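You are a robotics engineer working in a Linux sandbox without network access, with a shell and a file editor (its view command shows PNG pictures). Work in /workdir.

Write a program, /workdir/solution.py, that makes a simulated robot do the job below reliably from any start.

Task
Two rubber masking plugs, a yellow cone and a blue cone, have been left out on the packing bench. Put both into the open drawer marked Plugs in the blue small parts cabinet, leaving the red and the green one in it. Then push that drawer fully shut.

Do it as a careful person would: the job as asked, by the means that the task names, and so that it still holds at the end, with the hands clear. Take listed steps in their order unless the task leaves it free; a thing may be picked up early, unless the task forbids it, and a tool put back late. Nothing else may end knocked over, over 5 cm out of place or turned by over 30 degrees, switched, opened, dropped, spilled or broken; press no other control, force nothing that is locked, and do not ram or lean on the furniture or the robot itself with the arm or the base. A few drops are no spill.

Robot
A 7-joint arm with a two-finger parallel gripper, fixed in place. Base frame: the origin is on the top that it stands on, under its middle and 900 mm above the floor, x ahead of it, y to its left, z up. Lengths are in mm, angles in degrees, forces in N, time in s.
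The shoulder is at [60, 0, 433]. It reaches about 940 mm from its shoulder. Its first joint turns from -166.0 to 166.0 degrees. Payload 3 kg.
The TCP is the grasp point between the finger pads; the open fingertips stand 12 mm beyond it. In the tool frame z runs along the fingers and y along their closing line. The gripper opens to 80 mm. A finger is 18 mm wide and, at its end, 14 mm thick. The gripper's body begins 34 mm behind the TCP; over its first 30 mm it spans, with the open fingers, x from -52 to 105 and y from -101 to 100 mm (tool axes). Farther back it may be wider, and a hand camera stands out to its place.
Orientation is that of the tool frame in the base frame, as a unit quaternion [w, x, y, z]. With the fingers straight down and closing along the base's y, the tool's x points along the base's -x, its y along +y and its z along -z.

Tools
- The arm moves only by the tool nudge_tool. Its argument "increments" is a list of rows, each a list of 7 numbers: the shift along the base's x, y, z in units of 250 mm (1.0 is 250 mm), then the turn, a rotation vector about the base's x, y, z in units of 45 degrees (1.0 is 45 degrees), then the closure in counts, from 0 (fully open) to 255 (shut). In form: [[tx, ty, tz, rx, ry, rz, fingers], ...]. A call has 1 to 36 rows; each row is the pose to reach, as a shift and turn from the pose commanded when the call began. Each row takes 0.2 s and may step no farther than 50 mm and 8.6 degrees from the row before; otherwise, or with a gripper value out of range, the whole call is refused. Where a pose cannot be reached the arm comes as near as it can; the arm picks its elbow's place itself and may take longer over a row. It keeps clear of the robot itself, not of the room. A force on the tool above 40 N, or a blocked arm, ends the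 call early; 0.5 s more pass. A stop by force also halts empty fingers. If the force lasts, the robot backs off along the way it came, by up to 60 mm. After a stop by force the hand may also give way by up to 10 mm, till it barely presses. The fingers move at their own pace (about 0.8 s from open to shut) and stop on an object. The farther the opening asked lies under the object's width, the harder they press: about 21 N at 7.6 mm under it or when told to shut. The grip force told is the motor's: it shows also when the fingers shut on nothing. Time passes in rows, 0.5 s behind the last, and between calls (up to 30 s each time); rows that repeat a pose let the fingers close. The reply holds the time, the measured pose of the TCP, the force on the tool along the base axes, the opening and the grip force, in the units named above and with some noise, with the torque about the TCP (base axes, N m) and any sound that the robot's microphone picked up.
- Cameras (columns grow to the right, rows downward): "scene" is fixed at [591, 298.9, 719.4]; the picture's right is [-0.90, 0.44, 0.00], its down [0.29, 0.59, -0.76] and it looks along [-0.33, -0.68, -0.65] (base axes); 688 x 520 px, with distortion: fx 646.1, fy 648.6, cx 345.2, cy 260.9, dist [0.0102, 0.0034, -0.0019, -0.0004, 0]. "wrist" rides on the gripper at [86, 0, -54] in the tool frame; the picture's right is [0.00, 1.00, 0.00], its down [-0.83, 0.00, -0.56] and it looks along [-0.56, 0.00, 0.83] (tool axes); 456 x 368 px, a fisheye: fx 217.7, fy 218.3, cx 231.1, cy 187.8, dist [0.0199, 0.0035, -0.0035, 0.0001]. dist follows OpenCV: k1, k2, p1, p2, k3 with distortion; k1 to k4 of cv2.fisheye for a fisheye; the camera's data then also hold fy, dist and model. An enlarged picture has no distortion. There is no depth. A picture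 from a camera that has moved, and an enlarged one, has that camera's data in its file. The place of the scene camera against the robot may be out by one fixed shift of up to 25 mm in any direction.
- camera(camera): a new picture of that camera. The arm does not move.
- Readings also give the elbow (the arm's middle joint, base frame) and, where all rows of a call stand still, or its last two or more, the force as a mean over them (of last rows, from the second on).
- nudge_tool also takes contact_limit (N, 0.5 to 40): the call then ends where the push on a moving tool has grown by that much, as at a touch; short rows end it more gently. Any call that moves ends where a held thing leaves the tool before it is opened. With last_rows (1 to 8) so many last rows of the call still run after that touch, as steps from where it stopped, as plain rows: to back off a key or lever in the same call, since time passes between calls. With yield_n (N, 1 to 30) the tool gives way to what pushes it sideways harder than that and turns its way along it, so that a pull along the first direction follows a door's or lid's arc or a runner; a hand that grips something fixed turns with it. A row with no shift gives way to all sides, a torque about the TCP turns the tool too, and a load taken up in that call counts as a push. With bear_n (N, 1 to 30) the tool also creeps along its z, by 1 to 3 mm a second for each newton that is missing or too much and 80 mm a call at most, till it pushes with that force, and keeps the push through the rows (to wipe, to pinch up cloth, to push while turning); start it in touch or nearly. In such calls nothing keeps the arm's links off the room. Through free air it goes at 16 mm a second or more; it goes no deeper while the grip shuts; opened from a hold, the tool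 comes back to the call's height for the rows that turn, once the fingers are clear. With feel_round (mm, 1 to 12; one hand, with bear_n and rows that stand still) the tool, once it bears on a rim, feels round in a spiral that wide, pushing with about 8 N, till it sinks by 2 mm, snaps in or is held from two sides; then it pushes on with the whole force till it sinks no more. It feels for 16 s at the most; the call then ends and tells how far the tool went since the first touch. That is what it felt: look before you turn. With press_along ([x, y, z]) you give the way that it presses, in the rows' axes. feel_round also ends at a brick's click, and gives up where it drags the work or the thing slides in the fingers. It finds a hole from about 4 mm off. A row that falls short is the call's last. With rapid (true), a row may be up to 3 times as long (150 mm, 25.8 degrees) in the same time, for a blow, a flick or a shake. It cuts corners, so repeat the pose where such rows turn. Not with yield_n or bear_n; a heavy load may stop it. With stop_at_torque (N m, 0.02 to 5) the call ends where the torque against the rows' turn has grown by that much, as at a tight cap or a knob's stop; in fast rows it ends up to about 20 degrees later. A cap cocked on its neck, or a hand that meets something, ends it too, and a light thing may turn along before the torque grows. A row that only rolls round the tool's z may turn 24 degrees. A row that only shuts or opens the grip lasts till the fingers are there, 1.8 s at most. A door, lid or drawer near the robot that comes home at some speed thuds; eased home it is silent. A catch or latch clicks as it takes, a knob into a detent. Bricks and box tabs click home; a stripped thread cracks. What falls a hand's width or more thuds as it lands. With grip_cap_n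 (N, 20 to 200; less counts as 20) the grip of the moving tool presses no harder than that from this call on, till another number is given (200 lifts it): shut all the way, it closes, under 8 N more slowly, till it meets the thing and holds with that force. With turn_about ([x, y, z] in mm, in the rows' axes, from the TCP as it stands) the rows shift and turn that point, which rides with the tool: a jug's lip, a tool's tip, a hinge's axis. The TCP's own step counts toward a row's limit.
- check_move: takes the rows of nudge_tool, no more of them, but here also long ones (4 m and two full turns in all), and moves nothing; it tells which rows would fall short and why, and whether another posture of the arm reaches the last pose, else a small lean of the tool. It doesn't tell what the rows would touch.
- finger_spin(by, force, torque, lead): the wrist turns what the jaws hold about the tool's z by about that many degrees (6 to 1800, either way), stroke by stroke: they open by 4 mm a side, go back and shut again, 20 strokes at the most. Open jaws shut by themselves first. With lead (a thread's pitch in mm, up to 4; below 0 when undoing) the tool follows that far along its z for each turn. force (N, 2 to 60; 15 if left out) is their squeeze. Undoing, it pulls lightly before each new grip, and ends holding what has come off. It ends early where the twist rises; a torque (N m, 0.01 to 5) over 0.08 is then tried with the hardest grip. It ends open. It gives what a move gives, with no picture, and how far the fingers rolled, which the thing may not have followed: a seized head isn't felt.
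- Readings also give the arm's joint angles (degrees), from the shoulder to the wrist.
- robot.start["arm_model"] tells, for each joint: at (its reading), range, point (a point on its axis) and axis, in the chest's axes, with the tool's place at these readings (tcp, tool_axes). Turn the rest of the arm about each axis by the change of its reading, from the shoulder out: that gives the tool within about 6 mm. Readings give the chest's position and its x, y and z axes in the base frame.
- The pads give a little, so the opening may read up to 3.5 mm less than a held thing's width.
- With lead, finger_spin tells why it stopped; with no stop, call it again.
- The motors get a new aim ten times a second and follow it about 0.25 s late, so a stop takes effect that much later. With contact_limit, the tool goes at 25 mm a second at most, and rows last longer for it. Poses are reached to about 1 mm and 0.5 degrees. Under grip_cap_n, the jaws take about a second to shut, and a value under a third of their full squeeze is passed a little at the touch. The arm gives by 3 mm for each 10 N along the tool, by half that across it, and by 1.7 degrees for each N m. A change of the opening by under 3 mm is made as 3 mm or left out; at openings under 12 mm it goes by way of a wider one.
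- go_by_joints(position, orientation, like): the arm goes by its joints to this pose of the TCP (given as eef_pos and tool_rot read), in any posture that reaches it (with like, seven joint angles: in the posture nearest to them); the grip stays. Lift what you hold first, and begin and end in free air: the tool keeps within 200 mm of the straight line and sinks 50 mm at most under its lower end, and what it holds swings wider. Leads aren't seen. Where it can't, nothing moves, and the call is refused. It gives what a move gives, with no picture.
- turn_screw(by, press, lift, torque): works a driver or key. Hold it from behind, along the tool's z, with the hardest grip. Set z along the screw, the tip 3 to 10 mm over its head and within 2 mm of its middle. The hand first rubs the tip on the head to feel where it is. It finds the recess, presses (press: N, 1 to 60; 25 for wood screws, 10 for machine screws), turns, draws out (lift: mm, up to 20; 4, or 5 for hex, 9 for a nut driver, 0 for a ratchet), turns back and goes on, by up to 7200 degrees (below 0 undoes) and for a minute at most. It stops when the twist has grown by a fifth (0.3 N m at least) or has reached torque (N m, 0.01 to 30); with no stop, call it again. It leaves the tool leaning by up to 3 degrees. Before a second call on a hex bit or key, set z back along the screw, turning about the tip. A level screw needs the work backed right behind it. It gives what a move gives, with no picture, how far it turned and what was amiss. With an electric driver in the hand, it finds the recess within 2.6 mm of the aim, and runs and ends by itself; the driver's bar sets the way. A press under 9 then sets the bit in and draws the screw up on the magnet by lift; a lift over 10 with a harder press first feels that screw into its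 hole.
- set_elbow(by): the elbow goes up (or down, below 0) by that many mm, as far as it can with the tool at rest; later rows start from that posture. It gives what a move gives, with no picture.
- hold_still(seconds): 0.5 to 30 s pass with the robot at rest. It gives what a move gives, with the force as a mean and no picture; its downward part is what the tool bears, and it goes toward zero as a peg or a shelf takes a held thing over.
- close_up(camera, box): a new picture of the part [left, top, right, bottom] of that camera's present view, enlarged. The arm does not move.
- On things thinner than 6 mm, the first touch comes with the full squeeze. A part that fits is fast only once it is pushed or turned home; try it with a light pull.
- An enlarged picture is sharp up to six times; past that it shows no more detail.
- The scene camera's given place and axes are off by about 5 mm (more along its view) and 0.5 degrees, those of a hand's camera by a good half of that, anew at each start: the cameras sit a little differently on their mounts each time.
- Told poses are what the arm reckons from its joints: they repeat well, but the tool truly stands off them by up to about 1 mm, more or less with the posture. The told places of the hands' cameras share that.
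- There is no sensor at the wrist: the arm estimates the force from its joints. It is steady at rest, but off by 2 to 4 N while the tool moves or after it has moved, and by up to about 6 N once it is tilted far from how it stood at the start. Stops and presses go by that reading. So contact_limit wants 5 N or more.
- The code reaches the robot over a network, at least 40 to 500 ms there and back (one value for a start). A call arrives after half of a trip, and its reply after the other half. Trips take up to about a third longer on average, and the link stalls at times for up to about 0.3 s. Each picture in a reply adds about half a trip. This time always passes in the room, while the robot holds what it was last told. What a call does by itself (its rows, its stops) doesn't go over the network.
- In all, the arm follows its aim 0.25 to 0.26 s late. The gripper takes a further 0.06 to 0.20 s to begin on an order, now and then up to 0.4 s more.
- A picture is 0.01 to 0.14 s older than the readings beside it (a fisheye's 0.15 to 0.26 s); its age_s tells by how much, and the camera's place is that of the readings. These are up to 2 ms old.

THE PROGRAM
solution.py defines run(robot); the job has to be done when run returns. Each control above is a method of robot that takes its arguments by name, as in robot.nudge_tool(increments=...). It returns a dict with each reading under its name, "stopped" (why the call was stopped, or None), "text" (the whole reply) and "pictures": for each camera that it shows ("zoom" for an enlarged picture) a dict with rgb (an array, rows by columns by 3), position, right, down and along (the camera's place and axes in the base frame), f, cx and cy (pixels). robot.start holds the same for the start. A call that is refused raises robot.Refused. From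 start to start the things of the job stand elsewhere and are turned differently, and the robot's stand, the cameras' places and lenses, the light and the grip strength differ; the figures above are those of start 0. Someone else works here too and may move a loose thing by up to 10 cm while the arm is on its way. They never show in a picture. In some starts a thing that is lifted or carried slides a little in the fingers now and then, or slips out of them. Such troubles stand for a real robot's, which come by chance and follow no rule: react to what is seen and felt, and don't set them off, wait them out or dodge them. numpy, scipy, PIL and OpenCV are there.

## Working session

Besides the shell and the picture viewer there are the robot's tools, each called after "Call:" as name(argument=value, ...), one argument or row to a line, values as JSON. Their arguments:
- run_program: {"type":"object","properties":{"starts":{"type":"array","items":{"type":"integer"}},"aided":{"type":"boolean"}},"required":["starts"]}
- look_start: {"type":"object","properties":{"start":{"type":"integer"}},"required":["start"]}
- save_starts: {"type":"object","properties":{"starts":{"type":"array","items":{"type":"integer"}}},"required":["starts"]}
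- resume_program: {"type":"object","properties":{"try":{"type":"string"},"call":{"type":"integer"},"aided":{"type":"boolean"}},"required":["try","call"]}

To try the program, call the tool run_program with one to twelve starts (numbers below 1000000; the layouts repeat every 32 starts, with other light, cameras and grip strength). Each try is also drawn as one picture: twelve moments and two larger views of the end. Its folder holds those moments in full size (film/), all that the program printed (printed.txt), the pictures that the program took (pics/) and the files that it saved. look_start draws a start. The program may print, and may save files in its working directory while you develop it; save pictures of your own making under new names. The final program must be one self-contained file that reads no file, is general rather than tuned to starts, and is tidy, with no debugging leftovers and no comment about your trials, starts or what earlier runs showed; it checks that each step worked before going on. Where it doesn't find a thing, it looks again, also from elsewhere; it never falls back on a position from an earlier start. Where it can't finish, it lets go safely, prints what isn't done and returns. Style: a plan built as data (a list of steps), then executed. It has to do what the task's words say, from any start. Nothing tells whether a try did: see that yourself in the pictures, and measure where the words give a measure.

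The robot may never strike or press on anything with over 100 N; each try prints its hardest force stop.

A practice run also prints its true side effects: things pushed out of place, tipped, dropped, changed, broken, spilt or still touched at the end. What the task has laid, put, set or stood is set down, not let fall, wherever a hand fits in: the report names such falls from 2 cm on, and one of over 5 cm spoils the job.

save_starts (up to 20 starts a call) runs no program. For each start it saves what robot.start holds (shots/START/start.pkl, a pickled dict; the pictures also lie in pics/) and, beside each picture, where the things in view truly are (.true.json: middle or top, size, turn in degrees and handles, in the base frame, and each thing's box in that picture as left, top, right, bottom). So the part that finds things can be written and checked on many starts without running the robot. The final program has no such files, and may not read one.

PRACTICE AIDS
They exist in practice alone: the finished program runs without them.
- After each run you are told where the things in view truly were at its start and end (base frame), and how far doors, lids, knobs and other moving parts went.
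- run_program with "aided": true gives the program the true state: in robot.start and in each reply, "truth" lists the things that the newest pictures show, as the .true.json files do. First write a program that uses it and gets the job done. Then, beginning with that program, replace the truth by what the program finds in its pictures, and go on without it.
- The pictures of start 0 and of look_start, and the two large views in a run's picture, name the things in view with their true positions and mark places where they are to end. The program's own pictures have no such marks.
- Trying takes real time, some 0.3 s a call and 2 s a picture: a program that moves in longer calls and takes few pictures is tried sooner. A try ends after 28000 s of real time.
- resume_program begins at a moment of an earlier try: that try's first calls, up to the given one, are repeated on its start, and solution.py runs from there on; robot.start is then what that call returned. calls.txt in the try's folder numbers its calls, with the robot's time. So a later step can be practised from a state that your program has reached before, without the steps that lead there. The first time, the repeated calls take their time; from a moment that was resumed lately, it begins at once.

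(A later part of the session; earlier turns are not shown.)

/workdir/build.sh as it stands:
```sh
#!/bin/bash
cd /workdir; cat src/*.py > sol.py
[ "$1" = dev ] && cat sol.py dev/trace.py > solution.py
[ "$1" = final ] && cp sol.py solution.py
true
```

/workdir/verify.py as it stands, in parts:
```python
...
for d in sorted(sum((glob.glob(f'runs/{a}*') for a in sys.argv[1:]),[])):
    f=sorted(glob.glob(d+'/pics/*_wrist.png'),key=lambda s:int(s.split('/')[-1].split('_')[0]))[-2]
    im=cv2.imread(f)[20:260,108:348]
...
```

Call:
run_program(
  starts=[1024,1025,1026,1027,1028,1029,1030,1031],
)

```text
start 1024: the program ran to its end; ended at 439 s after 186 calls; force stops 1, the hardest at 42 N; side effects: none; picture: runs/030_start1024/film.png
truly, at the start (base frame, mm): masking cone middle [159.0, -74.0, 13.0], turned -170.0 degrees; parts plugs top [513.0, -245.0, 21.0], turned 180.0 degrees; masking cone middle [365.0, -154.0, 13.0], turned 130.0 degrees; plugs parts drawer middle [513.0, -211.0, 40.0], slid to 130.0 (shut 0.0, open 152.0); packing paper wad middle [532.0, 35.0, 21.0]; sample box middle [221.0, 20.0, 22.0], turned 170.0 degrees; size five parts drawer middle [513.0, -341.0, 298.0], slid to 0.0 (shut 0.0, open 152.0); masking cone middle [516.0, -204.0, 34.0], turned -180.0 degrees; rivets parts drawer middle [513.0, -341.0, 212.0], slid to 0.0 (shut 0.0, open 152.0); size six parts drawer middle [350.0, -341.0, 298.0], slid to 0.0 (shut 0.0, open 152.0)
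truly, at the end (base frame, mm): masking cone middle [159.0, -74.0, 13.0], turned -170.0 degrees; parts plugs top [513.0, -245.0, 21.0], turned 180.0 degrees; masking cone middle [303.0, -254.0, 9.0], turned -18.0 degrees; plugs parts drawer middle [513.0, -211.0, 40.0], slid to 130.0 (shut 0.0, open 152.0); ties parts drawer middle [350.0, -341.0, 126.0], slid to 0.0 (shut 0.0, open 152.0); shims parts drawer middle [350.0, -341.0, 40.0], slid to 0.0 (shut 0.0, open 152.0); pins parts drawer middle [350.0, -341.0, 212.0], slid to 0.0 (shut 0.0, open 152.0); tips parts drawer middle [187.0, -341.0, 126.0], slid to 0.0 (shut 0.0, open 152.0); keys parts drawer middle [187.0, -341.0, 40.0], slid to 0.0 (shut 0.0, open 152.0); springs parts drawer middle [187.0, -341.0, 212.0], slid to 0.0 (shut 0.0, open 152.0); masking cone middle [516.0, -204.0, 34.0], turned -180.0 degrees; masking cone middle [512.0, -285.0, 34.0], turned 177.0 degrees; size six parts drawer middle [350.0, -341.0, 298.0], slid to 0.0 (shut 0.0, open 152.0); sample box middle [221.0, 20.0, 22.0], turned 170.0 degrees; clips parts drawer middle [513.0, -341.0, 126.0], slid to 0.0 (shut 0.0, open 152.0); size eight parts drawer middle [187.0, -341.0, 298.0], slid to 0.0 (shut 0.0, open 152.0)
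truly, parts that move: plugs parts drawer slides from 0 (shut) to 152 (open) mm: 130 at the start, 130 to 130 on the way, 130 at the end; size five parts drawer slides from 0 (shut) to 152 (open) mm: 0 at the start, 0 to 0 on the way, 0 at the end; rivets parts drawer slides from 0 (shut) to 152 (open) mm: 0 at the start, 0 to 0 on the way, 0 at the end; size six parts drawer slides from 0 (shut) to 152 (open) mm: 0 at the start, 0 to 0 on the way, 0 at the end; pins parts drawer slides from 0 (shut) to 152 (open) mm: 0 at the start, 0 to 0 on the way, 0 at the end; size four parts drawer slides from 0 (shut) to 152 (open) mm: 0 at the start, 0 to 0 on the way, 0 at the end; clips parts drawer slides from 0 (shut) to 152 (open) mm: 0 at the start, 0 to 0 on the way, 0 at the end; circlips parts drawer slides from 0 (shut) to 152 (open) mm: 0 at the start, 0 to 0 on the way, 0 at the end
done: find the cabinet and the plugs
  setback: the blue plug is not where it was
  setback: a move was stopped (the held thing left the tool; the commanded pose is now the measured one)
  setback: the blue plug is not between the fingers
  setback: the hand met something on its way to the blue plug
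  setback: the hand met something on its way to the blue plug
  setback: the blue plug is not between the fingers
  setback: the hand met something on its way to the blue plug
not done (the hand met something on its way to the blue plug): put the blue plug into the drawer; make room beside it; put the yellow plug into the drawer; see that the plugs are in the drawer; push the drawer shut

start 1025: the program ran to its end; ended at 177 s after 83 calls; force stops 0; side effects: none; picture: runs/030_start1025/film.png
truly, at the start (base frame, mm): masking cone middle [9.0, -251.0, 13.0], turned 127.0 degrees; parts plugs top [154.0, -501.0, 21.0], turned 135.0 degrees; masking cone middle [98.0, -334.0, 13.0], turned -42.0 degrees; plugs parts drawer middle [178.0, -477.0, 40.0], slid to 130.0 (shut 0.0, open 152.0); size five parts drawer middle [86.0, -569.0, 298.0], slid to 0.0 (shut 0.0, open 152.0); size six parts drawer middle [-29.0, -453.0, 298.0], slid to 0.0 (shut 0.0, open 152.0); rivets parts drawer middle [86.0, -569.0, 212.0], slid to 0.0 (shut 0.0, open 152.0); pins parts drawer middle [-29.0, -453.0, 212.0], slid to 0.0 (shut 0.0, open 152.0); clips parts drawer middle [86.0, -569.0, 126.0], slid to 0.0 (shut 0.0, open 152.0); size four parts drawer middle [202.0, -684.0, 298.0], slid to 0.0 (shut 0.0, open 152.0); ties parts drawer middle [-29.0, -453.0, 126.0], slid to 0.0 (shut 0.0, open 152.0); circlips parts drawer middle [202.0, -684.0, 212.0], slid to 0.0 (shut 0.0, open 152.0); masking cone middle [185.0, -474.0, 34.0], turned 135.0 degrees; masking cone middle [125.0, -528.0, 34.0], turned 132.0 degrees; size eight parts drawer middle [-144.0, -338.0, 298.0], slid to 0.0 (shut 0.0, open 152.0); small hex bolt middle [151.0, -733.0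, 282.0], turned 132.0 degrees
truly, at the end (base frame, mm): plugs parts drawer middle [86.0, -569.0, 40.0], slid to -0.0 (shut 0.0, open 152.0); packing paper wad middle [366.0, -316.0, 21.0]; rivets parts drawer middle [86.0, -569.0, 212.0], slid to 0.0 (shut 0.0, open 152.0); clips parts drawer middle [86.0, -569.0, 126.0], slid to 0.0 (shut 0.0, open 152.0); size five parts drawer middle [86.0, -569.0, 298.0], slid to 0.0 (shut 0.0, open 152.0); sample box middle [168.0, -140.0, 22.0], turned 125.0 degrees; ties parts drawer middle [-29.0, -453.0, 126.0], slid to 0.0 (shut 0.0, open 152.0); size six parts drawer middle [-29.0, -453.0, 298.0], slid to 0.0 (shut 0.0, open 152.0); circlips parts drawer middle [202.0, -684.0, 212.0], slid to 0.0 (shut 0.0, open 152.0); lamps parts drawer middle [202.0, -684.0, 126.0], slid to 0.0 (shut 0.0, open 152.0); shims parts drawer middle [-29.0, -453.0, 40.0], slid to 0.0 (shut 0.0, open 152.0); size four parts drawer middle [202.0, -684.0, 298.0], slid to 0.0 (shut 0.0, open 152.0); caps parts drawer middle [202.0, -684.0, 40.0], slid to -0.0 (shut 0.0, open 152.0); shipping carton middle [531.0, -544.0, 50.0], turned 135.0 degrees; small hex bolt middle [151.0, -733.0, 282.0], turned 132.0 degrees; steel shim middle [-80.0, -508.0, 22.0], turned 143.0 degrees
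truly, parts that move: plugs parts drawer slides from 0 (shut) to 152 (open) mm: 130 at the start, -0 to 130 on the way, -0 at the end; size five parts drawer slides from 0 (shut) to 152 (open) mm: 0 at the start, 0 to 0 on the way, 0 at the end; size six parts drawer slides from 0 (shut) to 152 (open) mm: 0 at the start, 0 to 0 on the way, 0 at the end; rivets parts drawer slides from 0 (shut) to 152 (open) mm: 0 at the start, 0 to 0 on the way, 0 at the end; pins parts drawer slides from 0 (shut) to 152 (open) mm: 0 at the start, 0 to 0 on the way, 0 at the end; clips parts drawer slides from 0 (shut) to 152 (open) mm: 0 at the start, 0 to 0 on the way, 0 at the end; size four parts drawer slides from 0 (shut) to 152 (open) mm: 0 at the start, 0 to 0 on the way, 0 at the end; ties parts drawer slides from 0 (shut) to 152 (open) mm: 0 at the start, 0 to 0 on the way, 0 at the end
done: find the cabinet and the plugs
done: put the blue plug into the drawer
done: make room beside it
done: put the yellow plug into the drawer
done: see that the plugs are in the drawer
done: push the drawer shut

start 1026: the program ran to its end; ended at 245 s after 118 calls; force stops 0; side effects: none; picture: runs/030_start1026/film.png
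truly, at the start (base frame, mm): masking cone middle [220.0, -131.0, 13.0], turned 69.0 degrees; parts plugs top [413.0, -245.0, 21.0], turned 180.0 degrees; masking cone middle [316.0, -33.0, 13.0], turned -81.0 degrees; plugs parts drawer middle [413.0, -211.0, 40.0], slid to 130.0 (shut 0.0, open 152.0); size four parts drawer middle [576.0, -341.0, 298.0], slid to 0.0 (shut 0.0, open 152.0); packing paper wad middle [432.0, 35.0, 21.0]; size five parts drawer middle [413.0, -341.0, 298.0], slid to 0.0 (shut 0.0, open 152.0); circlips parts drawer middle [576.0, -341.0, 212.0], slid to 0.0 (shut 0.0, open 152.0); shipping carton middle [710.0, -10.0, 50.0], turned 180.0 degrees; rivets parts drawer middle [413.0, -341.0, 212.0], slid to 0.0 (shut 0.0, open 152.0); size three parts drawer middle [739.0, -341.0, 298.0], slid to 0.0 (shut 0.0, open 152.0); masking cone middle [416.0, -204.0, 34.0], turned -180.0 degrees
truly, at the end (base frame, mm): plugs parts drawer middle [413.0, -341.0, 40.0], slid to -0.0 (shut 0.0, open 152.0); packing paper wad middle [432.0, 35.0, 21.0]; rivets parts drawer middle [413.0, -341.0, 212.0], slid to 0.0 (shut 0.0, open 152.0); clips parts drawer middle [413.0, -341.0, 126.0], slid to 0.0 (shut 0.0, open 152.0); sample box middle [195.0, 20.0, 22.0], turned 170.0 degrees; size five parts drawer middle [413.0, -341.0, 298.0], slid to 0.0 (shut 0.0, open 152.0); pins parts drawer middle [250.0, -341.0, 212.0], slid to 0.0 (shut 0.0, open 152.0); ties parts drawer middle [250.0, -341.0, 126.0], slid to 0.0 (shut 0.0, open 152.0); size six parts drawer middle [250.0, -341.0, 298.0], slid to 0.0 (shut 0.0, open 152.0); circlips parts drawer middle [576.0, -341.0, 212.0], slid to 0.0 (shut 0.0, open 152.0); lamps parts drawer middle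 [576.0, -341.0, 126.0], slid to 0.0 (shut 0.0, open 152.0); shims parts drawer middle [250.0, -341.0, 40.0], slid to 0.0 (shut 0.0, open 152.0); size four parts drawer middle [576.0, -341.0, 298.0], slid to 0.0 (shut 0.0, open 152.0); caps parts drawer middle [576.0, -341.0, 40.0], slid to 0.0 (shut 0.0, open 152.0); shipping carton middle [710.0, -10.0, 50.0], turned 180.0 degrees; masking cone middle [412.0, -415.0, 34.0], turned 177.0 degrees
truly, parts that move: plugs parts drawer slides from 0 (shut) to 152 (open) mm: 130 at the start, -0 to 130.1 on the way, -0 at the end; size four parts drawer slides from 0 (shut) to 152 (open) mm: 0 at the start, 0 to 0 on the way, 0 at the end; size five parts drawer slides from 0 (shut) to 152 (open) mm: 0 at the start, 0 to 0 on the way, 0 at the end; circlips parts drawer slides from 0 (shut) to 152 (open) mm: 0 at the start, 0 to 0 on the way, 0 at the end; rivets parts drawer slides from 0 (shut) to 152 (open) mm: 0 at the start, 0 to 0 on the way, 0 at the end; size three parts drawer slides from 0 (shut) to 152 (open) mm: 0 at the start, 0 to 0 on the way, 0 at the end; size six parts drawer slides from 0 (shut) to 152 (open) mm: 0 at the start, 0 to 0 on the way, 0 at the end; pins parts drawer slides from 0 (shut) to 152 (open) mm: 0 at the start, 0 to 0 on the way, 0 at the end
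done: find the cabinet and the plugs
  setback: a move was stopped (the held thing left the tool; the commanded pose is now the measured one)
done: put the blue plug into the drawer
done: make room beside it
done: put the yellow plug into the drawer
done: see that the plugs are in the drawer
done: push the drawer shut

start 1027: the program ran to its end; ended at 263 s after 117 calls; force stops 0; side effects: none; picture: runs/030_start1027/film.png
truly, at the start (base frame, mm): masking cone middle [155.0, 106.0, 13.0], turned -20.0 degrees; parts plugs top [245.0, 413.0, 21.0], turned -90.0 degrees; masking cone middle [76.0, 293.0, 13.0], turned 0.0 degrees; plugs parts drawer middle [211.0, 413.0, 40.0], slid to 130.0 (shut 0.0, open 152.0); size six parts drawer middle [341.0, 250.0, 298.0], slid to 0.0 (shut 0.0, open 152.0); size eight parts drawer middle [341.0, 87.0, 298.0], slid to 0.0 (shut 0.0, open 152.0); pins parts drawer middle [341.0, 250.0, 212.0], slid to 0.0 (shut 0.0, open 152.0); springs parts drawer middle [341.0, 87.0, 212.0], slid to 0.0 (shut 0.0, open 152.0); size five parts drawer middle [341.0, 413.0, 298.0], slid to 0.0 (shut 0.0, open 152.0); size ten parts drawer middle [341.0, -76.0, 298.0], slid to 0.0 (shut 0.0, open 152.0); ties parts drawer middle [341.0, 250.0, 126.0], slid to 0.0 (shut 0.0, open 152.0); tips parts drawer middle [341.0, 87.0, 126.0], slid to 0.0 (shut 0.0, open 152.0); rivets parts drawer middle [341.0, 413.0, 212.0], slid to 0.0 (shut 0.0, open 152.0); seals parts drawer middle [341.0, -76.0, 212.0], slid to 0.0 (shut 0.0, open 152.0); clips parts drawer middle [341.0, 413.0, 126.0], slid to 0.0 (shut 0.0, open 152.0); shims parts drawer middle [341.0, 250.0, 40.0], slid to 0.0 (shut 0.0, open 152.0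)
truly, at the end (base frame, mm): plugs parts drawer middle [341.0, 413.0, 40.0], slid to -0.0 (shut 0.0, open 152.0); packing paper wad middle [-35.0, 432.0, 21.0]; sample box middle [-20.0, 279.0, 22.0], turned -100.0 degrees; rivets parts drawer middle [341.0, 413.0, 212.0], slid to 0.0 (shut 0.0, open 152.0); clips parts drawer middle [341.0, 413.0, 126.0], slid to 0.0 (shut 0.0, open 152.0); size five parts drawer middle [341.0, 413.0, 298.0], slid to 0.0 (shut 0.0, open 152.0); pins parts drawer middle [341.0, 250.0, 212.0], slid to 0.0 (shut 0.0, open 152.0); ties parts drawer middle [341.0, 250.0, 126.0], slid to 0.0 (shut 0.0, open 152.0); size six parts drawer middle [341.0, 250.0, 298.0], slid to 0.0 (shut 0.0, open 152.0); circlips parts drawer middle [341.0, 576.0, 212.0], slid to 0.0 (shut 0.0, open 152.0); lamps parts drawer middle [341.0, 576.0, 126.0], slid to 0.0 (shut 0.0, open 152.0); shims parts drawer middle [341.0, 250.0, 40.0], slid to 0.0 (shut 0.0, open 152.0); size four parts drawer middle [341.0, 576.0, 298.0], slid to 0.0 (shut 0.0, open 152.0); caps parts drawer middle [341.0, 576.0, 40.0], slid to -0.0 (shut 0.0, open 152.0); shipping carton middle [10.0, 710.0, 50.0], turned -90.0 degrees; steel shim middle [416.0, 252.0, 22.0], turned -82.0 degrees
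truly, parts that move: plugs parts drawer slides from 0 (shut) to 152 (open) mm: 130 at the start, -0 to 130 on the way, -0 at the end; size six parts drawer slides from 0 (shut) to 152 (open) mm: 0 at the start, 0 to 0 on the way, 0 at the end; size eight parts drawer slides from 0 (shut) to 152 (open) mm: 0 at the start, 0 to 0 on the way, 0 at the end; pins parts drawer slides from 0 (shut) to 152 (open) mm: 0 at the start, 0 to 0 on the way, 0 at the end; springs parts drawer slides from 0 (shut) to 152 (open) mm: 0 at the start, 0 to 0 on the way, 0 at the end; size five parts drawer slides from 0 (shut) to 152 (open) mm: 0 at the start, 0 to 0 on the way, 0 at the end; size ten parts drawer slides from 0 (shut) to 152 (open) mm: 0 at the start, 0 to 0 on the way, 0 at the end; ties parts drawer slides from 0 (shut) to 152 (open) mm: 0 at the start, 0 to 0 on the way, 0 at the end
done: find the cabinet and the plugs
done: put the blue plug into the drawer
done: make room beside it
  setback: the hand met something on its way to the yellow plug
done: put the yellow plug into the drawer
done: see that the plugs are in the drawer
done: push the drawer shut

start 1028: the program ran to its end; ended at 177 s after 78 calls; force stops 0; side effects: none; picture: runs/030_start1028/film.png
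truly, at the start (base frame, mm): masking cone middle [73.0, -269.0, 13.0], turned 177.0 degrees; parts plugs top [190.0, -536.0, 21.0], turned 135.0 degrees; masking cone middle [135.0, -262.0, 13.0], turned -31.0 degrees; plugs parts drawer middle [213.0, -512.0, 40.0], slid to 130.0 (shut 0.0, open 152.0); packing paper wad middle [401.0, -352.0, 21.0]; sample box middle [214.0, -186.0, 22.0], turned 125.0 degrees
truly, at the end (base frame, mm): plugs parts drawer middle [122.0, -604.0, 40.0], slid to -0.0 (shut 0.0, open 152.0); packing paper wad middle [401.0, -352.0, 21.0]; rivets parts drawer middle [122.0, -604.0, 212.0], slid to 0.0 (shut 0.0, open 152.0); clips parts drawer middle [122.0, -604.0, 126.0], slid to 0.0 (shut 0.0, open 152.0); sample box middle [214.0, -186.0, 22.0], turned 125.0 degrees; size five parts drawer middle [122.0, -604.0, 298.0], slid to 0.0 (shut 0.0, open 152.0); pins parts drawer middle [6.0, -489.0, 212.0], slid to 0.0 (shut 0.0, open 152.0); ties parts drawer middle [6.0, -489.0, 126.0], slid to 0.0 (shut 0.0, open 152.0); size six parts drawer middle [6.0, -489.0, 298.0], slid to 0.0 (shut 0.0, open 152.0); circlips parts drawer middle [237.0, -719.0, 212.0], slid to 0.0 (shut 0.0, open 152.0); lamps parts drawer middle [237.0, -719.0, 126.0], slid to 0.0 (shut 0.0, open 152.0); shims parts drawer middle [6.0, -489.0, 40.0], slid to 0.0 (shut 0.0, open 152.0); size four parts drawer middle [237.0, -719.0, 298.0], slid to 0.0 (shut 0.0, open 152.0); caps parts drawer middle [237.0, -719.0, 40.0], slid to -0.0 (shut 0.0, open 152.0); shipping carton middle [566.0, -580.0, 50.0], turned 135.0 degrees; springs parts drawer middle [-109.0, -374.0, 212.0], slid to 0.0 (shut 0.0, open 152.0)
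truly, parts that move: plugs parts drawer slides from 0 (shut) to 152 (open) mm: 130 at the start, -0 to 130 on the way, -0 at the end; size five parts drawer slides from 0 (shut) to 152 (open) mm: 0 at the start, 0 to 0 on the way, 0 at the end; size six parts drawer slides from 0 (shut) to 152 (open) mm: 0 at the start, 0 to 0 on the way, 0 at the end; rivets parts drawer slides from 0 (shut) to 152 (open) mm: 0 at the start, 0 to 0 on the way, 0 at the end; pins parts drawer slides from 0 (shut) to 152 (open) mm: 0 at the start, 0 to 0 on the way, 0 at the end; size four parts drawer slides from 0 (shut) to 152 (open) mm: 0 at the start, 0 to 0 on the way, 0 at the end; clips parts drawer slides from 0 (shut) to 152 (open) mm: 0 at the start, 0 to 0 on the way, 0 at the end; circlips parts drawer slides from 0 (shut) to 152 (open) mm: 0 at the start, 0 to 0 on the way, 0 at the end
done: find the cabinet and the plugs
done: put the blue plug into the drawer
done: make room beside it
done: put the yellow plug into the drawer
done: see that the plugs are in the drawer
done: push the drawer shut

start 1029: the program ran to its end; ended at 151 s after 76 calls; force stops 0; side effects: none; picture: runs/030_start1029/film.png
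truly, at the start (base frame, mm): masking cone middle [319.0, 145.0, 13.0], turned 160.0 degrees; parts plugs top [536.0, 189.0, 21.0], turned -135.0 degrees; masking cone middle [354.0, 305.0, 13.0], turned 47.0 degrees; plugs parts drawer middle [512.0, 213.0, 40.0], slid to 130.0 (shut 0.0, open 152.0); packing paper wad middle [352.0, 401.0, 21.0]; sample box middle [182.0, 284.0, 22.0], turned -145.0 degrees
truly, at the end (base frame, mm): plugs parts drawer middle [604.0, 121.0, 40.0], slid to -0.0 (shut 0.0, open 152.0); packing paper wad middle [352.0, 401.0, 21.0]; rivets parts drawer middle [604.0, 121.0, 212.0], slid to 0.0 (shut 0.0, open 152.0); sample box middle [182.0, 284.0, 22.0], turned -145.0 degrees; clips parts drawer middle [604.0, 121.0, 126.0], slid to 0.0 (shut 0.0, open 152.0); size five parts drawer middle [604.0, 121.0, 298.0], slid to 0.0 (shut 0.0, open 152.0); pins parts drawer middle [489.0, 6.0, 212.0], slid to 0.0 (shut 0.0, open 152.0); ties parts drawer middle [489.0, 6.0, 126.0], slid to 0.0 (shut 0.0, open 152.0); size six parts drawer middle [489.0, 6.0, 298.0], slid to 0.0 (shut 0.0, open 152.0); circlips parts drawer middle [719.0, 236.0, 212.0], slid to 0.0 (shut 0.0, open 152.0); lamps parts drawer middle [719.0, 236.0, 126.0], slid to 0.0 (shut 0.0, open 152.0); shims parts drawer middle [489.0, 6.0, 40.0], slid to 0.0 (shut 0.0, open 152.0); size four parts drawer middle [719.0, 236.0, 298.0], slid to 0.0 (shut 0.0, open 152.0); caps parts drawer middle [719.0, 236.0, 40.0], slid to -0.0 (shut 0.0, open 152.0); shipping carton middle [580.0, 566.0, 50.0], turned -135.0 degrees; steel shim middle [543.0, -45.0, 22.0], turned -127.0 degrees
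truly, parts that move: plugs parts drawer slides from 0 (shut) to 152 (open) mm: 130 at the start, -0 to 130 on the way, -0 at the end; size five parts drawer slides from 0 (shut) to 152 (open) mm: 0 at the start, 0 to 0 on the way, 0 at the end; size six parts drawer slides from 0 (shut) to 152 (open) mm: 0 at the start, 0 to 0 on the way, 0 at the end; rivets parts drawer slides from 0 (shut) to 152 (open) mm: 0 at the start, 0 to 0 on the way, 0 at the end; pins parts drawer slides from 0 (shut) to 152 (open) mm: 0 at the start, 0 to 0 on the way, 0 at the end; size four parts drawer slides from 0 (shut) to 152 (open) mm: 0 at the start, 0 to 0 on the way, 0 at the end; size eight parts drawer slides from 0 (shut) to 152 (open) mm: 0 at the start, 0 to 0 on the way, 0 at the end; clips parts drawer slides from 0 (shut) to 152 (open) mm: 0 at the start, 0 to 0 on the way, 0 at the end
done: find the cabinet and the plugs
done: put the blue plug into the drawer
done: make room beside it
done: put the yellow plug into the drawer
done: see that the plugs are in the drawer
done: push the drawer shut

start 1030: the program ran to its end; ended at 236 s after 112 calls; force stops 0; side effects: none; picture: runs/030_start1030/film.png
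truly, at the start (base frame, mm): masking cone middle [128.0, -143.0, 13.0], turned 111.0 degrees; parts plugs top [513.0, -245.0, 21.0], turned 180.0 degrees; masking cone middle [350.0, -134.0, 13.0], turned -48.0 degrees; plugs parts drawer middle [513.0, -211.0, 40.0], slid to 130.0 (shut 0.0, open 152.0); size six parts drawer middle [350.0, -341.0, 298.0], slid to 0.0 (shut 0.0, open 152.0); size eight parts drawer middle [187.0, -341.0, 298.0], slid to 0.0 (shut 0.0, open 152.0); hex bolt middle [188.0, -340.0, 285.0], turned 176.0 degrees; pins parts drawer middle [350.0, -341.0, 212.0], slid to 0.0 (shut 0.0, open 152.0); springs parts drawer middle [187.0, -341.0, 212.0], slid to 0.0 (shut 0.0, open 152.0); size five parts drawer middle [513.0, -341.0, 298.0], slid to 0.0 (shut 0.0, open 152.0); ties parts drawer middle [350.0, -341.0, 126.0], slid to 0.0 (shut 0.0, open 152.0); tips parts drawer middle [187.0, -341.0, 126.0], slid to 0.0 (shut 0.0, open 152.0); rivets parts drawer middle [513.0, -341.0, 212.0], slid to 0.0 (shut 0.0, open 152.0); size ten parts drawer middle [24.0, -341.0, 298.0], slid to 0.0 (shut 0.0, open 152.0); seals parts drawer middle [24.0, -341.0, 212.0], slid to 0.0 (shut 0.0, open 152.0); clips parts drawer middle [513.0, -341.0, 126.0], slid to 0.0 (shut 0.0, open 152.0)
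truly, at the end (base frame, mm): plugs parts drawer middle [513.0, -341.0, 40.0], slid to -0.0 (shut 0.0, open 152.0); packing paper wad middle [532.0, 35.0, 21.0]; rivets parts drawer middle [513.0, -341.0, 212.0], slid to 0.0 (shut 0.0, open 152.0); clips parts drawer middle [513.0, -341.0, 126.0], slid to 0.0 (shut 0.0, open 152.0); size five parts drawer middle [513.0, -341.0, 298.0], slid to 0.0 (shut 0.0, open 152.0); pins parts drawer middle [350.0, -341.0, 212.0], slid to 0.0 (shut 0.0, open 152.0); ties parts drawer middle [350.0, -341.0, 126.0], slid to 0.0 (shut 0.0, open 152.0); sample box middle [248.0, 20.0, 22.0], turned 170.0 degrees; size six parts drawer middle [350.0, -341.0, 298.0], slid to 0.0 (shut 0.0, open 152.0); circlips parts drawer middle [676.0, -341.0, 212.0], slid to 0.0 (shut 0.0, open 152.0); lamps parts drawer middle [676.0, -341.0, 126.0], slid to 0.0 (shut 0.0, open 152.0); shims parts drawer middle [350.0, -341.0, 40.0], slid to 0.0 (shut 0.0, open 152.0); size four parts drawer middle [676.0, -341.0, 298.0], slid to 0.0 (shut 0.0, open 152.0); caps parts drawer middle [676.0, -341.0, 40.0], slid to 0.0 (shut 0.0, open 152.0); shipping carton middle [810.0, -10.0, 50.0], turned 180.0 degrees; steel shim middle [352.0, -416.0, 22.0], turned -172.0 degrees
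truly, parts that move: plugs parts drawer slides from 0 (shut) to 152 (open) mm: 130 at the start, -0 to 130 on the way, -0 at the end; size six parts drawer slides from 0 (shut) to 152 (open) mm: 0 at the start, 0 to 0 on the way, 0 at the end; size eight parts drawer slides from 0 (shut) to 152 (open) mm: 0 at the start, 0 to 0 on the way, 0 at the end; pins parts drawer slides from 0 (shut) to 152 (open) mm: 0 at the start, 0 to 0 on the way, 0 at the end; springs parts drawer slides from 0 (shut) to 152 (open) mm: 0 at the start, 0 to 0 on the way, 0 at the end; size five parts drawer slides from 0 (shut) to 152 (open) mm: 0 at the start, 0 to 0 on the way, 0 at the end; ties parts drawer slides from 0 (shut) to 152 (open) mm: 0 at the start, 0 to 0 on the way, 0 at the end; tips parts drawer slides from 0 (shut) to 152 (open) mm: 0 at the start, 0 to 0 on the way, 0 at the end
done: find the cabinet and the plugs
  setback: a move was stopped (the held thing left the tool; the commanded pose is now the measured one)
done: put the blue plug into the drawer
done: make room beside it
done: put the yellow plug into the drawer
done: see that the plugs are in the drawer
done: push the drawer shut

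start 1031: the program ran to its end; ended at 188 s after 85 calls; force stops 0; side effects: none; picture: runs/030_start1031/film.png
truly, at the start (base frame, mm): masking cone middle [81.0, -188.0, 13.0], turned 143.0 degrees; parts plugs top [190.0, -536.0, 21.0], turned 135.0 degrees; masking cone middle [107.0, -370.0, 13.0], turned 94.0 degrees; plugs parts drawer middle [213.0, -512.0, 40.0], slid to 130.0 (shut 0.0, open 152.0); size eight parts drawer middle [-109.0, -374.0, 298.0], slid to 0.0 (shut 0.0, open 152.0); size ten parts drawer middle [-224.0, -258.0, 298.0], slid to 0.0 (shut 0.0, open 152.0); springs parts drawer middle [-109.0, -374.0, 212.0], slid to 0.0 (shut 0.0, open 152.0); size six parts drawer middle [6.0, -489.0, 298.0], slid to 0.0 (shut 0.0, open 152.0); seals parts drawer middle [-224.0, -258.0, 212.0], slid to 0.0 (shut 0.0, open 152.0); pins parts drawer middle [6.0, -489.0, 212.0], slid to 0.0 (shut 0.0, open 152.0); tips parts drawer middle [-109.0, -374.0, 126.0], slid to 0.0 (shut 0.0, open 152.0); spray nozzle middle [-105.0, -371.0, 128.0], turned 123.0 degrees; collets parts drawer middle [-224.0, -258.0, 126.0], slid to 0.0 (shut 0.0, open 152.0); ties parts drawer middle [6.0, -489.0, 126.0], slid to 0.0 (shut 0.0, open 152.0); keys parts drawer middle [-109.0, -374.0, 40.0], slid to 0.0 (shut 0.0, open 152.0); size five parts drawer middle [122.0, -604.0, 298.0], slid to 0.0 (shut 0.0, open 152.0)
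truly, at the end (base frame, mm): plugs parts drawer middle [122.0, -604.0, 40.0], slid to -0.0 (shut 0.0, open 152.0); packing paper wad middle [401.0, -352.0, 21.0]; sample box middle [284.0, -256.0, 22.0], turned 125.0 degrees; rivets parts drawer middle [122.0, -604.0, 212.0], slid to 0.0 (shut 0.0, open 152.0); clips parts drawer middle [122.0, -604.0, 126.0], slid to 0.0 (shut 0.0, open 152.0); size five parts drawer middle [122.0, -604.0, 298.0], slid to 0.0 (shut 0.0, open 152.0); pins parts drawer middle [6.0, -489.0, 212.0], slid to 0.0 (shut 0.0, open 152.0); ties parts drawer middle [6.0, -489.0, 126.0], slid to 0.0 (shut 0.0, open 152.0); size six parts drawer middle [6.0, -489.0, 298.0], slid to 0.0 (shut 0.0, open 152.0); circlips parts drawer middle [237.0, -719.0, 212.0], slid to 0.0 (shut 0.0, open 152.0); lamps parts drawer middle [237.0, -719.0, 126.0], slid to 0.0 (shut 0.0, open 152.0); shims parts drawer middle [6.0, -489.0, 40.0], slid to -0.0 (shut 0.0, open 152.0); size four parts drawer middle [237.0, -719.0, 298.0], slid to 0.0 (shut 0.0, open 152.0); caps parts drawer middle [237.0, -719.0, 40.0], slid to 0.0 (shut 0.0, open 152.0); shipping carton middle [566.0, -580.0, 50.0], turned 135.0 degrees; steel shim middle [-45.0, -543.0, 22.0], turned 143.0 degrees
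truly, parts that move: plugs parts drawer slides from 0 (shut) to 152 (open) mm: 130 at the start, -0 to 130 on the way, -0 at the end; size eight parts drawer slides from 0 (shut) to 152 (open) mm: 0 at the start, 0 to 0 on the way, 0 at the end; size ten parts drawer slides from 0 (shut) to 152 (open) mm: 0 at the start, 0 to 0 on the way, 0 at the end; springs parts drawer slides from 0 (shut) to 152 (open) mm: 0 at the start, 0 to 0 on the way, 0 at the end; size six parts drawer slides from 0 (shut) to 152 (open) mm: 0 at the start, 0 to 0 on the way, 0 at the end; seals parts drawer slides from 0 (shut) to 152 (open) mm: 0 at the start, 0 to 0 on the way, 0 at the end; pins parts drawer slides from 0 (shut) to 152 (open) mm: 0 at the start, 0 to 0 on the way, 0 at the end; tips parts drawer slides from 0 (shut) to 152 (open) mm: 0 at the start, 0 to 0 on the way, 0 at the end
done: find the cabinet and the plugs
done: put the blue plug into the drawer
done: make room beside it
done: put the yellow plug into the drawer
done: see that the plugs are in the drawer
done: push the drawer shut
```

View /workdir/runs/030_start1024/film.png

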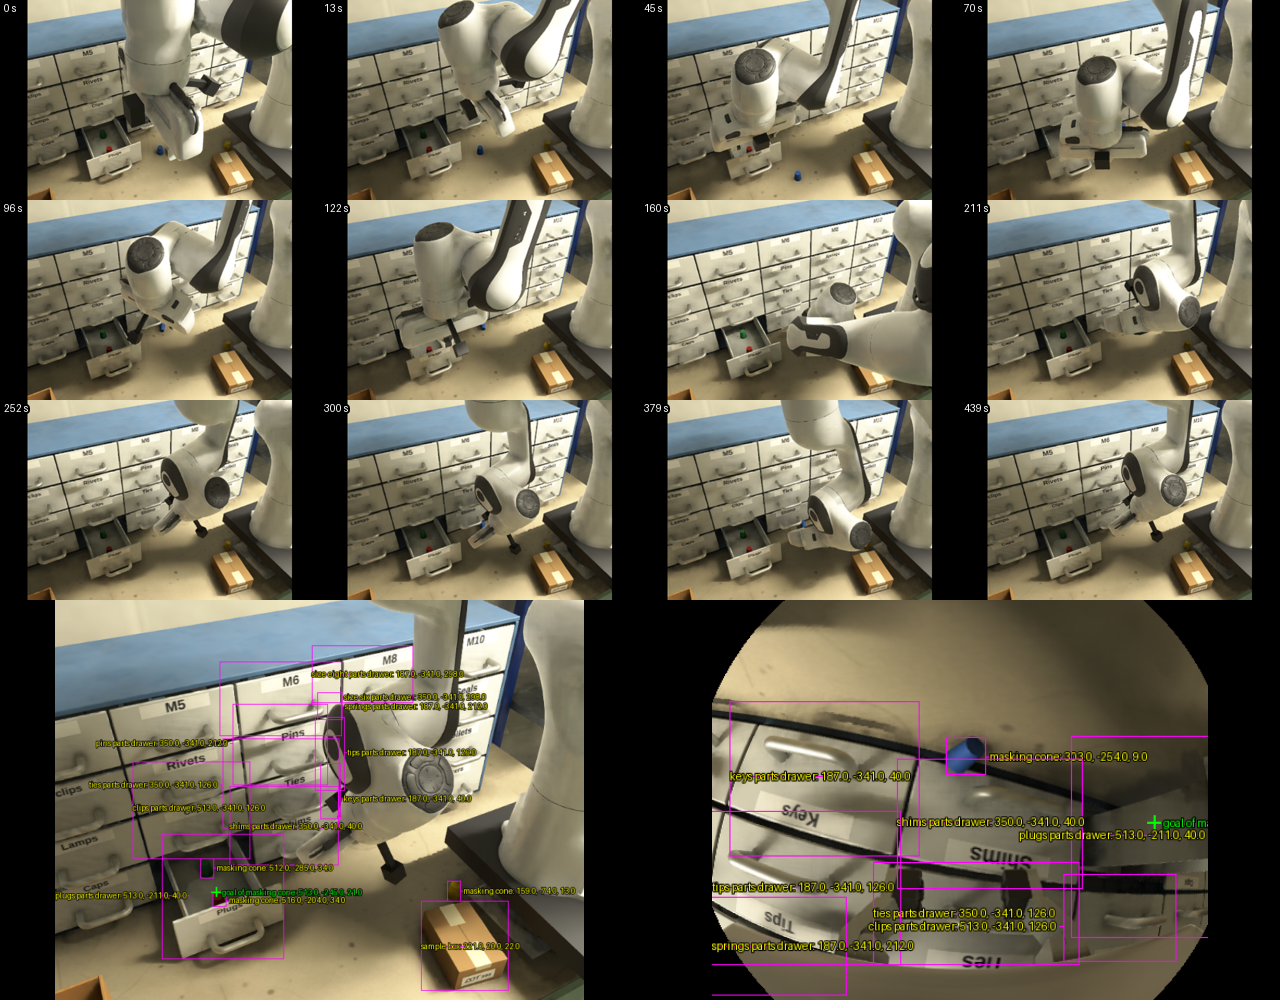

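```bash
cd /workdir; awk '{printf "%s:%s ", $1, substr($4,1,2)}' runs/030_start1024/calls.txt; echo; ls runs/030_start1024/pics | grep png | tr '\n' ' ' | sed 's/_wrist.png//g'; cat runs/030_start1024/pics/$(ls runs/030_start1024/pics | grep json | tail -1)
```

```text
1:nu 2:ca 3:go 4:ca 5:go 6:ca 7:go 8:ca 9:go 10:ca 11:go 12:ca 13:go 14:nu 15:ca 16:go 17:go 18:nu 19:ca 20:go 21:ca 22:go 23:ca 24:go 25:ca 26:go 27:nu 28:ca 29:nu 30:ca 31:nu 32:nu 33:nu 34:go 35:go 36:nu 37:ca 38:go 39:ca 40:go 41:ca 42:go 43:ca 44:go 45:go 46:go 47:nu 48:ca 49:nu 50:ca 51:nu 52:nu 53:nu 54:go 55:go 56:go 57:go 58:nu 59:ca 60:go 61:ca 62:go 63:ca 64:go 65:ca 66:go 67:go 68:go 69:go 70:nu 71:ca 72:nu 73:ca 74:nu 75:go 76:ca 77:go 78:go 79:go 80:go 81:go 82:go 83:ca 84:nu 85:ca 86:nu 87:go 88:ca 89:nu 90:ca 91:nu 92:nu 93:go 94:go 95:go 96:nu 97:ca 98:go 99:ca 100:go 101:ca 102:go 103:ca 104:go 105:go 106:go 107:nu 108:ca 109:nu 110:ca 111:nu 112:nu 113:go 114:go 115:go 116:nu 117:ca 118:go 119:ca 120:go 121:ca 122:go 123:ca 124:go 125:go 126:go 127:nu 128:ca 129:nu 130:ca 131:nu 132:nu 133:nu 134:go 135:go 136:go 137:go 138:nu 139:ca 140:go 141:ca 142:go 143:ca 144:go 145:ca 146:go 147:go 148:go 149:nu 150:ca 151:go 152:ca 153:nu 154:ca 155:nu 156:go 157:go 158:ca 159:nu 160:ca 161:nu 162:go 163:ca 164:nu 165:ca 166:nu 167:nu 168:go 169:go 170:go 171:nu 172:ca 173:go 174:ca 175:go 176:ca 177:go 178:ca 179:go 180:go 181:go 182:nu 183:ca 184:nu 185:ca 186:nu 
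000_scene.png 000 002_scene.png 005 007 010 012 015 019 024 026 029 031 035 037 047 049 052 054 060 063 075 077 080 082 089 092 096 104 107 111 113 121 123 125 128 134 136 144 146 148 151 156 159 169 171 173 175 181 183 186 190 193 196 198 206 208 210 212 218 220 {"position": [280.1, -104.5, 37.3], "right": [0.9568, 0.2299, -0.178], "down": [0.2316, -0.2323, 0.9447], "along": [0.1759, -0.9451, -0.2755], "f": 217.7, "cx": 231.1, "cy": 187.8, "fy": 218.3, "dist": [0.0199, 0.0035, -0.0035, 0.0001], "model": "fisheye", "age_s": 0.199}
```

```bash
cd /workdir; cat > pics.py <<'E'
import sys,cv2,numpy as np
ims=[]
for k in sys.argv[2:]:
    im=cv2.imread(f'runs/{sys.argv[1]}/pics/{int(k):03d}_wrist.png')
    im=(255*(im/max(np.percentile(im,99),1)).clip(0,1)**0.7).astype(np.uint8);cv2.putText(im,k,(5,20),0,0.7,(255,0,255),2);ims.append(im)
while len(ims)%3: ims.append(0*ims[0])
cv2.imwrite('v/a.png',np.vstack([np.hstack(ims[k:k+3]) for k in range(0,len(ims),3)]))
E
python pics.py 030_start1024 54 60 63 89 92 104 111 136 159; cat t_drops.py; cat t_moved.py; cat t_opt.py | head -40
```

```text
import re,glob,numpy as np
for f in sorted(glob.glob('runs/*/log.txt')):
    L=open(f).read().split('\n');prev=None
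    for i,l in enumerate(L):
        m=re.match(r' (\d+) (\w+) \[(.*?)\] w (\S+)',l)
        if m and 'held thing' in l:
            # colour = the one missing/being carried
            done=''.join(L[:i]);c='y' if 'done: make room' in done else 'b'
            nxt=[x for x in L[i:] if x.startswith('  see') and re.search(c+r'\[',x)][:4]
            pos=re.search(c+r'\[(.*?)\]',nxt[-1]).group(1) if nxt else None
            a=np.array(m.group(3).split(),float)
            b=np.array(pos.split(),float) if pos else None
            print(f[5:-8],m.group(2),'from',prev,'stop',a,'->',b,'d %.0f'%np.linalg.norm((a-b)[:2]) if pos else '')
        if m: prev=np.array(m.group(3).split(),float)
from t_all import *
import pickle
mode=sys.argv[1];rng=np.random.default_rng(int(sys.argv[2]));out=[]
for s in map(int,sys.argv[3:]):
    cab,cl,pl=world(s)
    q0=S.postures(cab.to_base([[0,210,230]]),S.tool_axes([cab.yaw+180.]),(0,))[0][0]
    for k in (0,1,0,1,0,1):
        room=S.Room(cab,cl,(pl[0],) if k else ())
        while True:
            if mode=='move':
                c=pl[k].centre+S.heading(rng.uniform(0,360))*rng.uniform(50,70);ax=S.UP
            else:
                a=pl[k].centre+(cab.to_base([0,160,13])-pl[k].centre)*rng.uniform(0,1)
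                c=a+S.heading(rng.uniform(0,360))*rng.choice([0,20,28,35,35,72,80,128,166,220]);ax=S.UP
                if rng.random()<.6: c[2]=9.5;ax=S.unit(S.heading(rng.uniform(0,360))-0.115*S.UP)
            plug=S.Plug(c,ax);b=plug.balls();l=cab.local(c)
            if (room.distance(b[:,:3])-b[:,3]).min()>0 and not cab.holds(c) and np.hypot(*c[:2])>118: break
        w=S.plan_grasp(room,plug,q0);g=w.gap if w else -9;g2=None
        if g<5:
            w2=S.plan_grasp(replace(room,cabinet=replace(cab,slide=66)),plug,q0);g2=w2.gap if w2 else -9
        best=max(g,g2 if g2 is not None else -9)
        out.append((s,k,c,ax,g,g2))
        if best<3: print(s,'yb'[k],'lying' if plug.lying else 'stand',l[:2],c[:2],'g %.1f eased %.1f'%(g,g2),'plate %.0f'%S.box_distance(c*[1,1,0]+85*S.UP,*S.PLATE),'box %.0f'%min(S.box_distance(bl.local(c),*bl.box) for bl in cl),flush=True)
print(len(out),'cases',sum(max(o[4],o[5] or -9)<-8 for o in out),'none',sum(o[5] is not None and o[5]>o[4]+4 for o in out),'eased')
pickle.dump(out,open(f'moved_{mode}_{sys.argv[2]}.pkl','wb'))
from t_all import *
np.set_printoptions(precision=1)
def parts(room,q):
    frames=S.link_frames(q);radii=np.concatenate([np.array(b)[:,3] for b in S.LINK_BALLS.values()])
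    pts=np.concatenate([frames[:,k-1,None,:3,3]+np.array(b)[:,:3]@frames[:,k-1,:3,:3].mT for k,b in S.LINK_BALLS.items()],1)
    o=(np.minimum(room.distance(pts),pts[...,2])-radii)[0];w,wr=pts[:,12:],radii[12:]
    st=(S.stand_distance(w)-wr)[0];ap=(np.linalg.norm(w[:,3:,None]-pts[:,None,:4],axis=-1)-wr[3:,None]-radii[:4])[0]
    p,R=S.tool_pose(q);B=np.vstack([S.HAND_BALLS,S.finger_balls(*room.openings)]);P=p[0]+B[:,:3]@R[0].T
    h1=room.distance(P)-B[:,3];h2=S.stand_distance(P)-B[:,3]
    return f'arm out {o.min():.1f}#{o.argmin()} stand {st.min():.1f}#{st.argmin()+12} own {ap.min():.1f} | hand room {h1.min():.1f}@{B[h1.argmin(),:3].round()} stand {h2.min():.1f}@{B[h2.argmin(),:3].round()}'
def opt(s,k,opening,back,seed,iters=14):
    cab,cl,pl=world(s);plug=pl[k];rng=np.random.default_rng(seed)
    room=S.Room(cab,cl,(),tuple(np.arange(opening,19,-14))+(19.,))
    lo=np.array([0,-80,-45,back,-7]);hi=-lo;hi[0]=360;hi[3]=17
    x=rng.uniform(lo,hi,(25000,5))
    p,R,_=S.grasp_poses(plug,x);h=room.hand_clearance(p,R);i=np.argsort(-h)[:2500];x=x[i]
    q,pose=S.postures(p[i],R[i],(-80,-60,-40,-20,0,20,40,60,80));x=x[pose];g=np.minimum(h[i][pose],room.arm_clearance(q))
    for it in range(iters):
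        keep=[]
        for j in np.argsort(-g):
            if sum(np.abs(q[j]-q[m]).max()<25 for m in keep)<4: keep.append(j)
            if len(keep)>=32: break
        x,q,g=x[keep],q[keep],g[keep];sp=0.8**it
        x2=np.clip(x.repeat(30,0)+rng.normal(size=(30*len(x),5))*sp*[6,5,5,2,1.5],lo-[99,0,0,0,0],hi+[99,0,0,0,0]);q2=q.repeat(30,0);q2[:,2]+=rng.normal(size=len(q2))*sp*10
        p,R,_=S.grasp_poses(plug,x2);q2,ok=S.solve_joints(q2,p,R,8,True)
        g2=np.where(ok,np.minimum(room.hand_clearance(p,R),room.arm_clearance(q2)),-99)
        x,q,g=np.vstack([x,x2]),np.vstack([q,q2]),np.r_[g,g2]
    shown=[]
    for j in np.argsort(-g):
        if len(shown)<3 and all(np.abs((x[j]-x[m])[:3]).max()>15 for m in shown):
            shown.append(j);y=x[j].copy();y[0]=(y[0]-cab.yaw)%360
            print(s,opening,f'g {g[j]:.1f}',y,q[j].round(),'\n      ',parts(room,q[j][None]))
if __name__=='__main__':
    for s in map(int,sys.argv[2:]):
        for o in (32.,): opt(s,0,o,float(sys.argv[1]),0)
```

View /workdir/v/a.png

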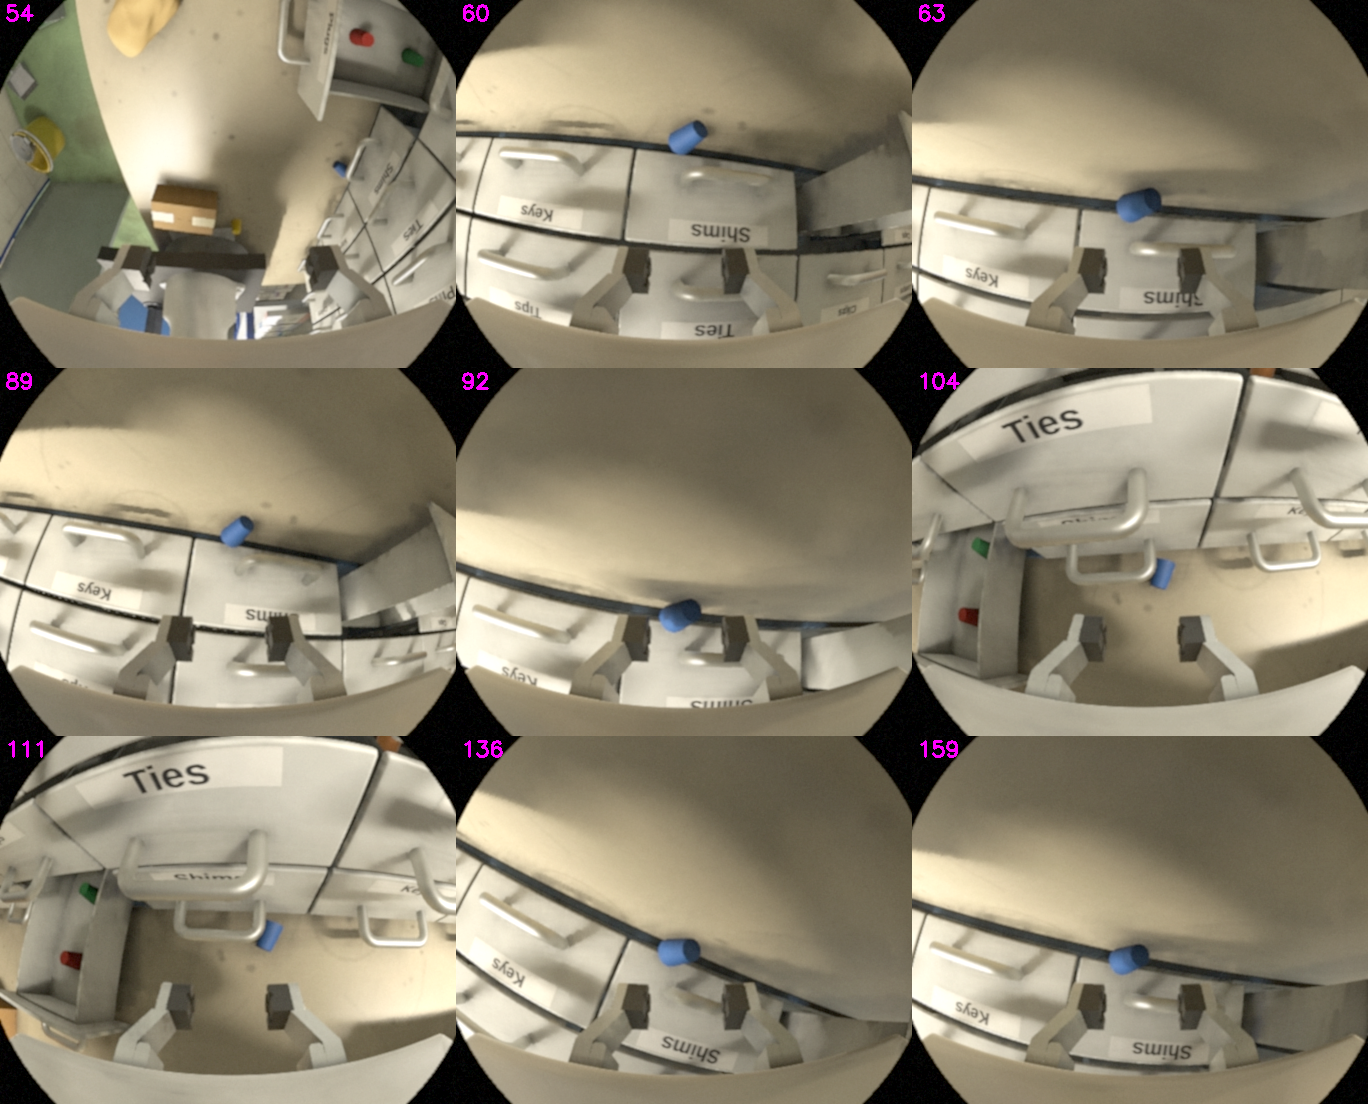

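```bash
cd /workdir; cp -r src src_bak2; ./build.sh dev; python t_drops.py | cut -c1-170
```

```text
013_start1 nudge from [-157.6  108.    21.5] stop [-149.2  131.1  110.9] -> [-149.6  131.3   13. ] d 0
013_start1 nudge from [-149.9  131.    21.1] stop [-142.2  138.9  102.9] -> [-145.7  119.4    9.5] d 20
013_start1 go_by from [-140.7  139.4  105. ] stop [-24.1 187.7 145.8] -> [ 21.1 243.6  13. ] d 72
017_start31 go_by from [-180.9  208.   102.4] stop [-59.2 145.9 139.2] -> [-84.4 153.1  13. ] d 26
017_start6 go_by from [-151.   162.2  109.6] stop [-55.4 197.9 174.8] -> [-181.8  176.2    9.5] d 128
022_start16 go_by from [-185.   126.1  109.1] stop [-75.1 187.7 195.3] -> [-153.2  202.8   13. ] d 80
023_start21 go_by from [-244.4  165.3  106.3] stop [-132.7  183.3  151. ] -> [-125.   349.2    9.5] d 166
023_start23 go_by from [-168.   160.2  103.4] stop [-24.5 146.6 146.4] -> [-44.6 166.8  13. ] d 28
023_start25 nudge from [-273.7  197.4   21.4] stop [-263.5  197.4  103. ] -> [-275.5  230.1    9.5] d 35
023_start30 go_by from [-42.3 265.5 104.9] stop [-21.2 182.2 188.1] -> [-55.7 185.7   9.5] d 35
023_start30 go_by from [-68.8 197.4 108.1] stop [-99.1 260.2 112.8] -> [118.8 233.6   9.5] d 220
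025_start155 go_by from [-167.8  112.8  110.6] stop [-139.6  203.3  104.8] -> [-310.8  348.2    9.5] d 224
027_start1007 go_by from [-52.4 256.8 105.3] stop [ -7.3 170.2 116.5] -> [-152.7  107.1    9.5] d 159
027_start1010 nudge from [-165.8  232.2   21.3] stop [-166.7  231.5   93.1] -> [-162.9  257.1    9.5] d 26
```

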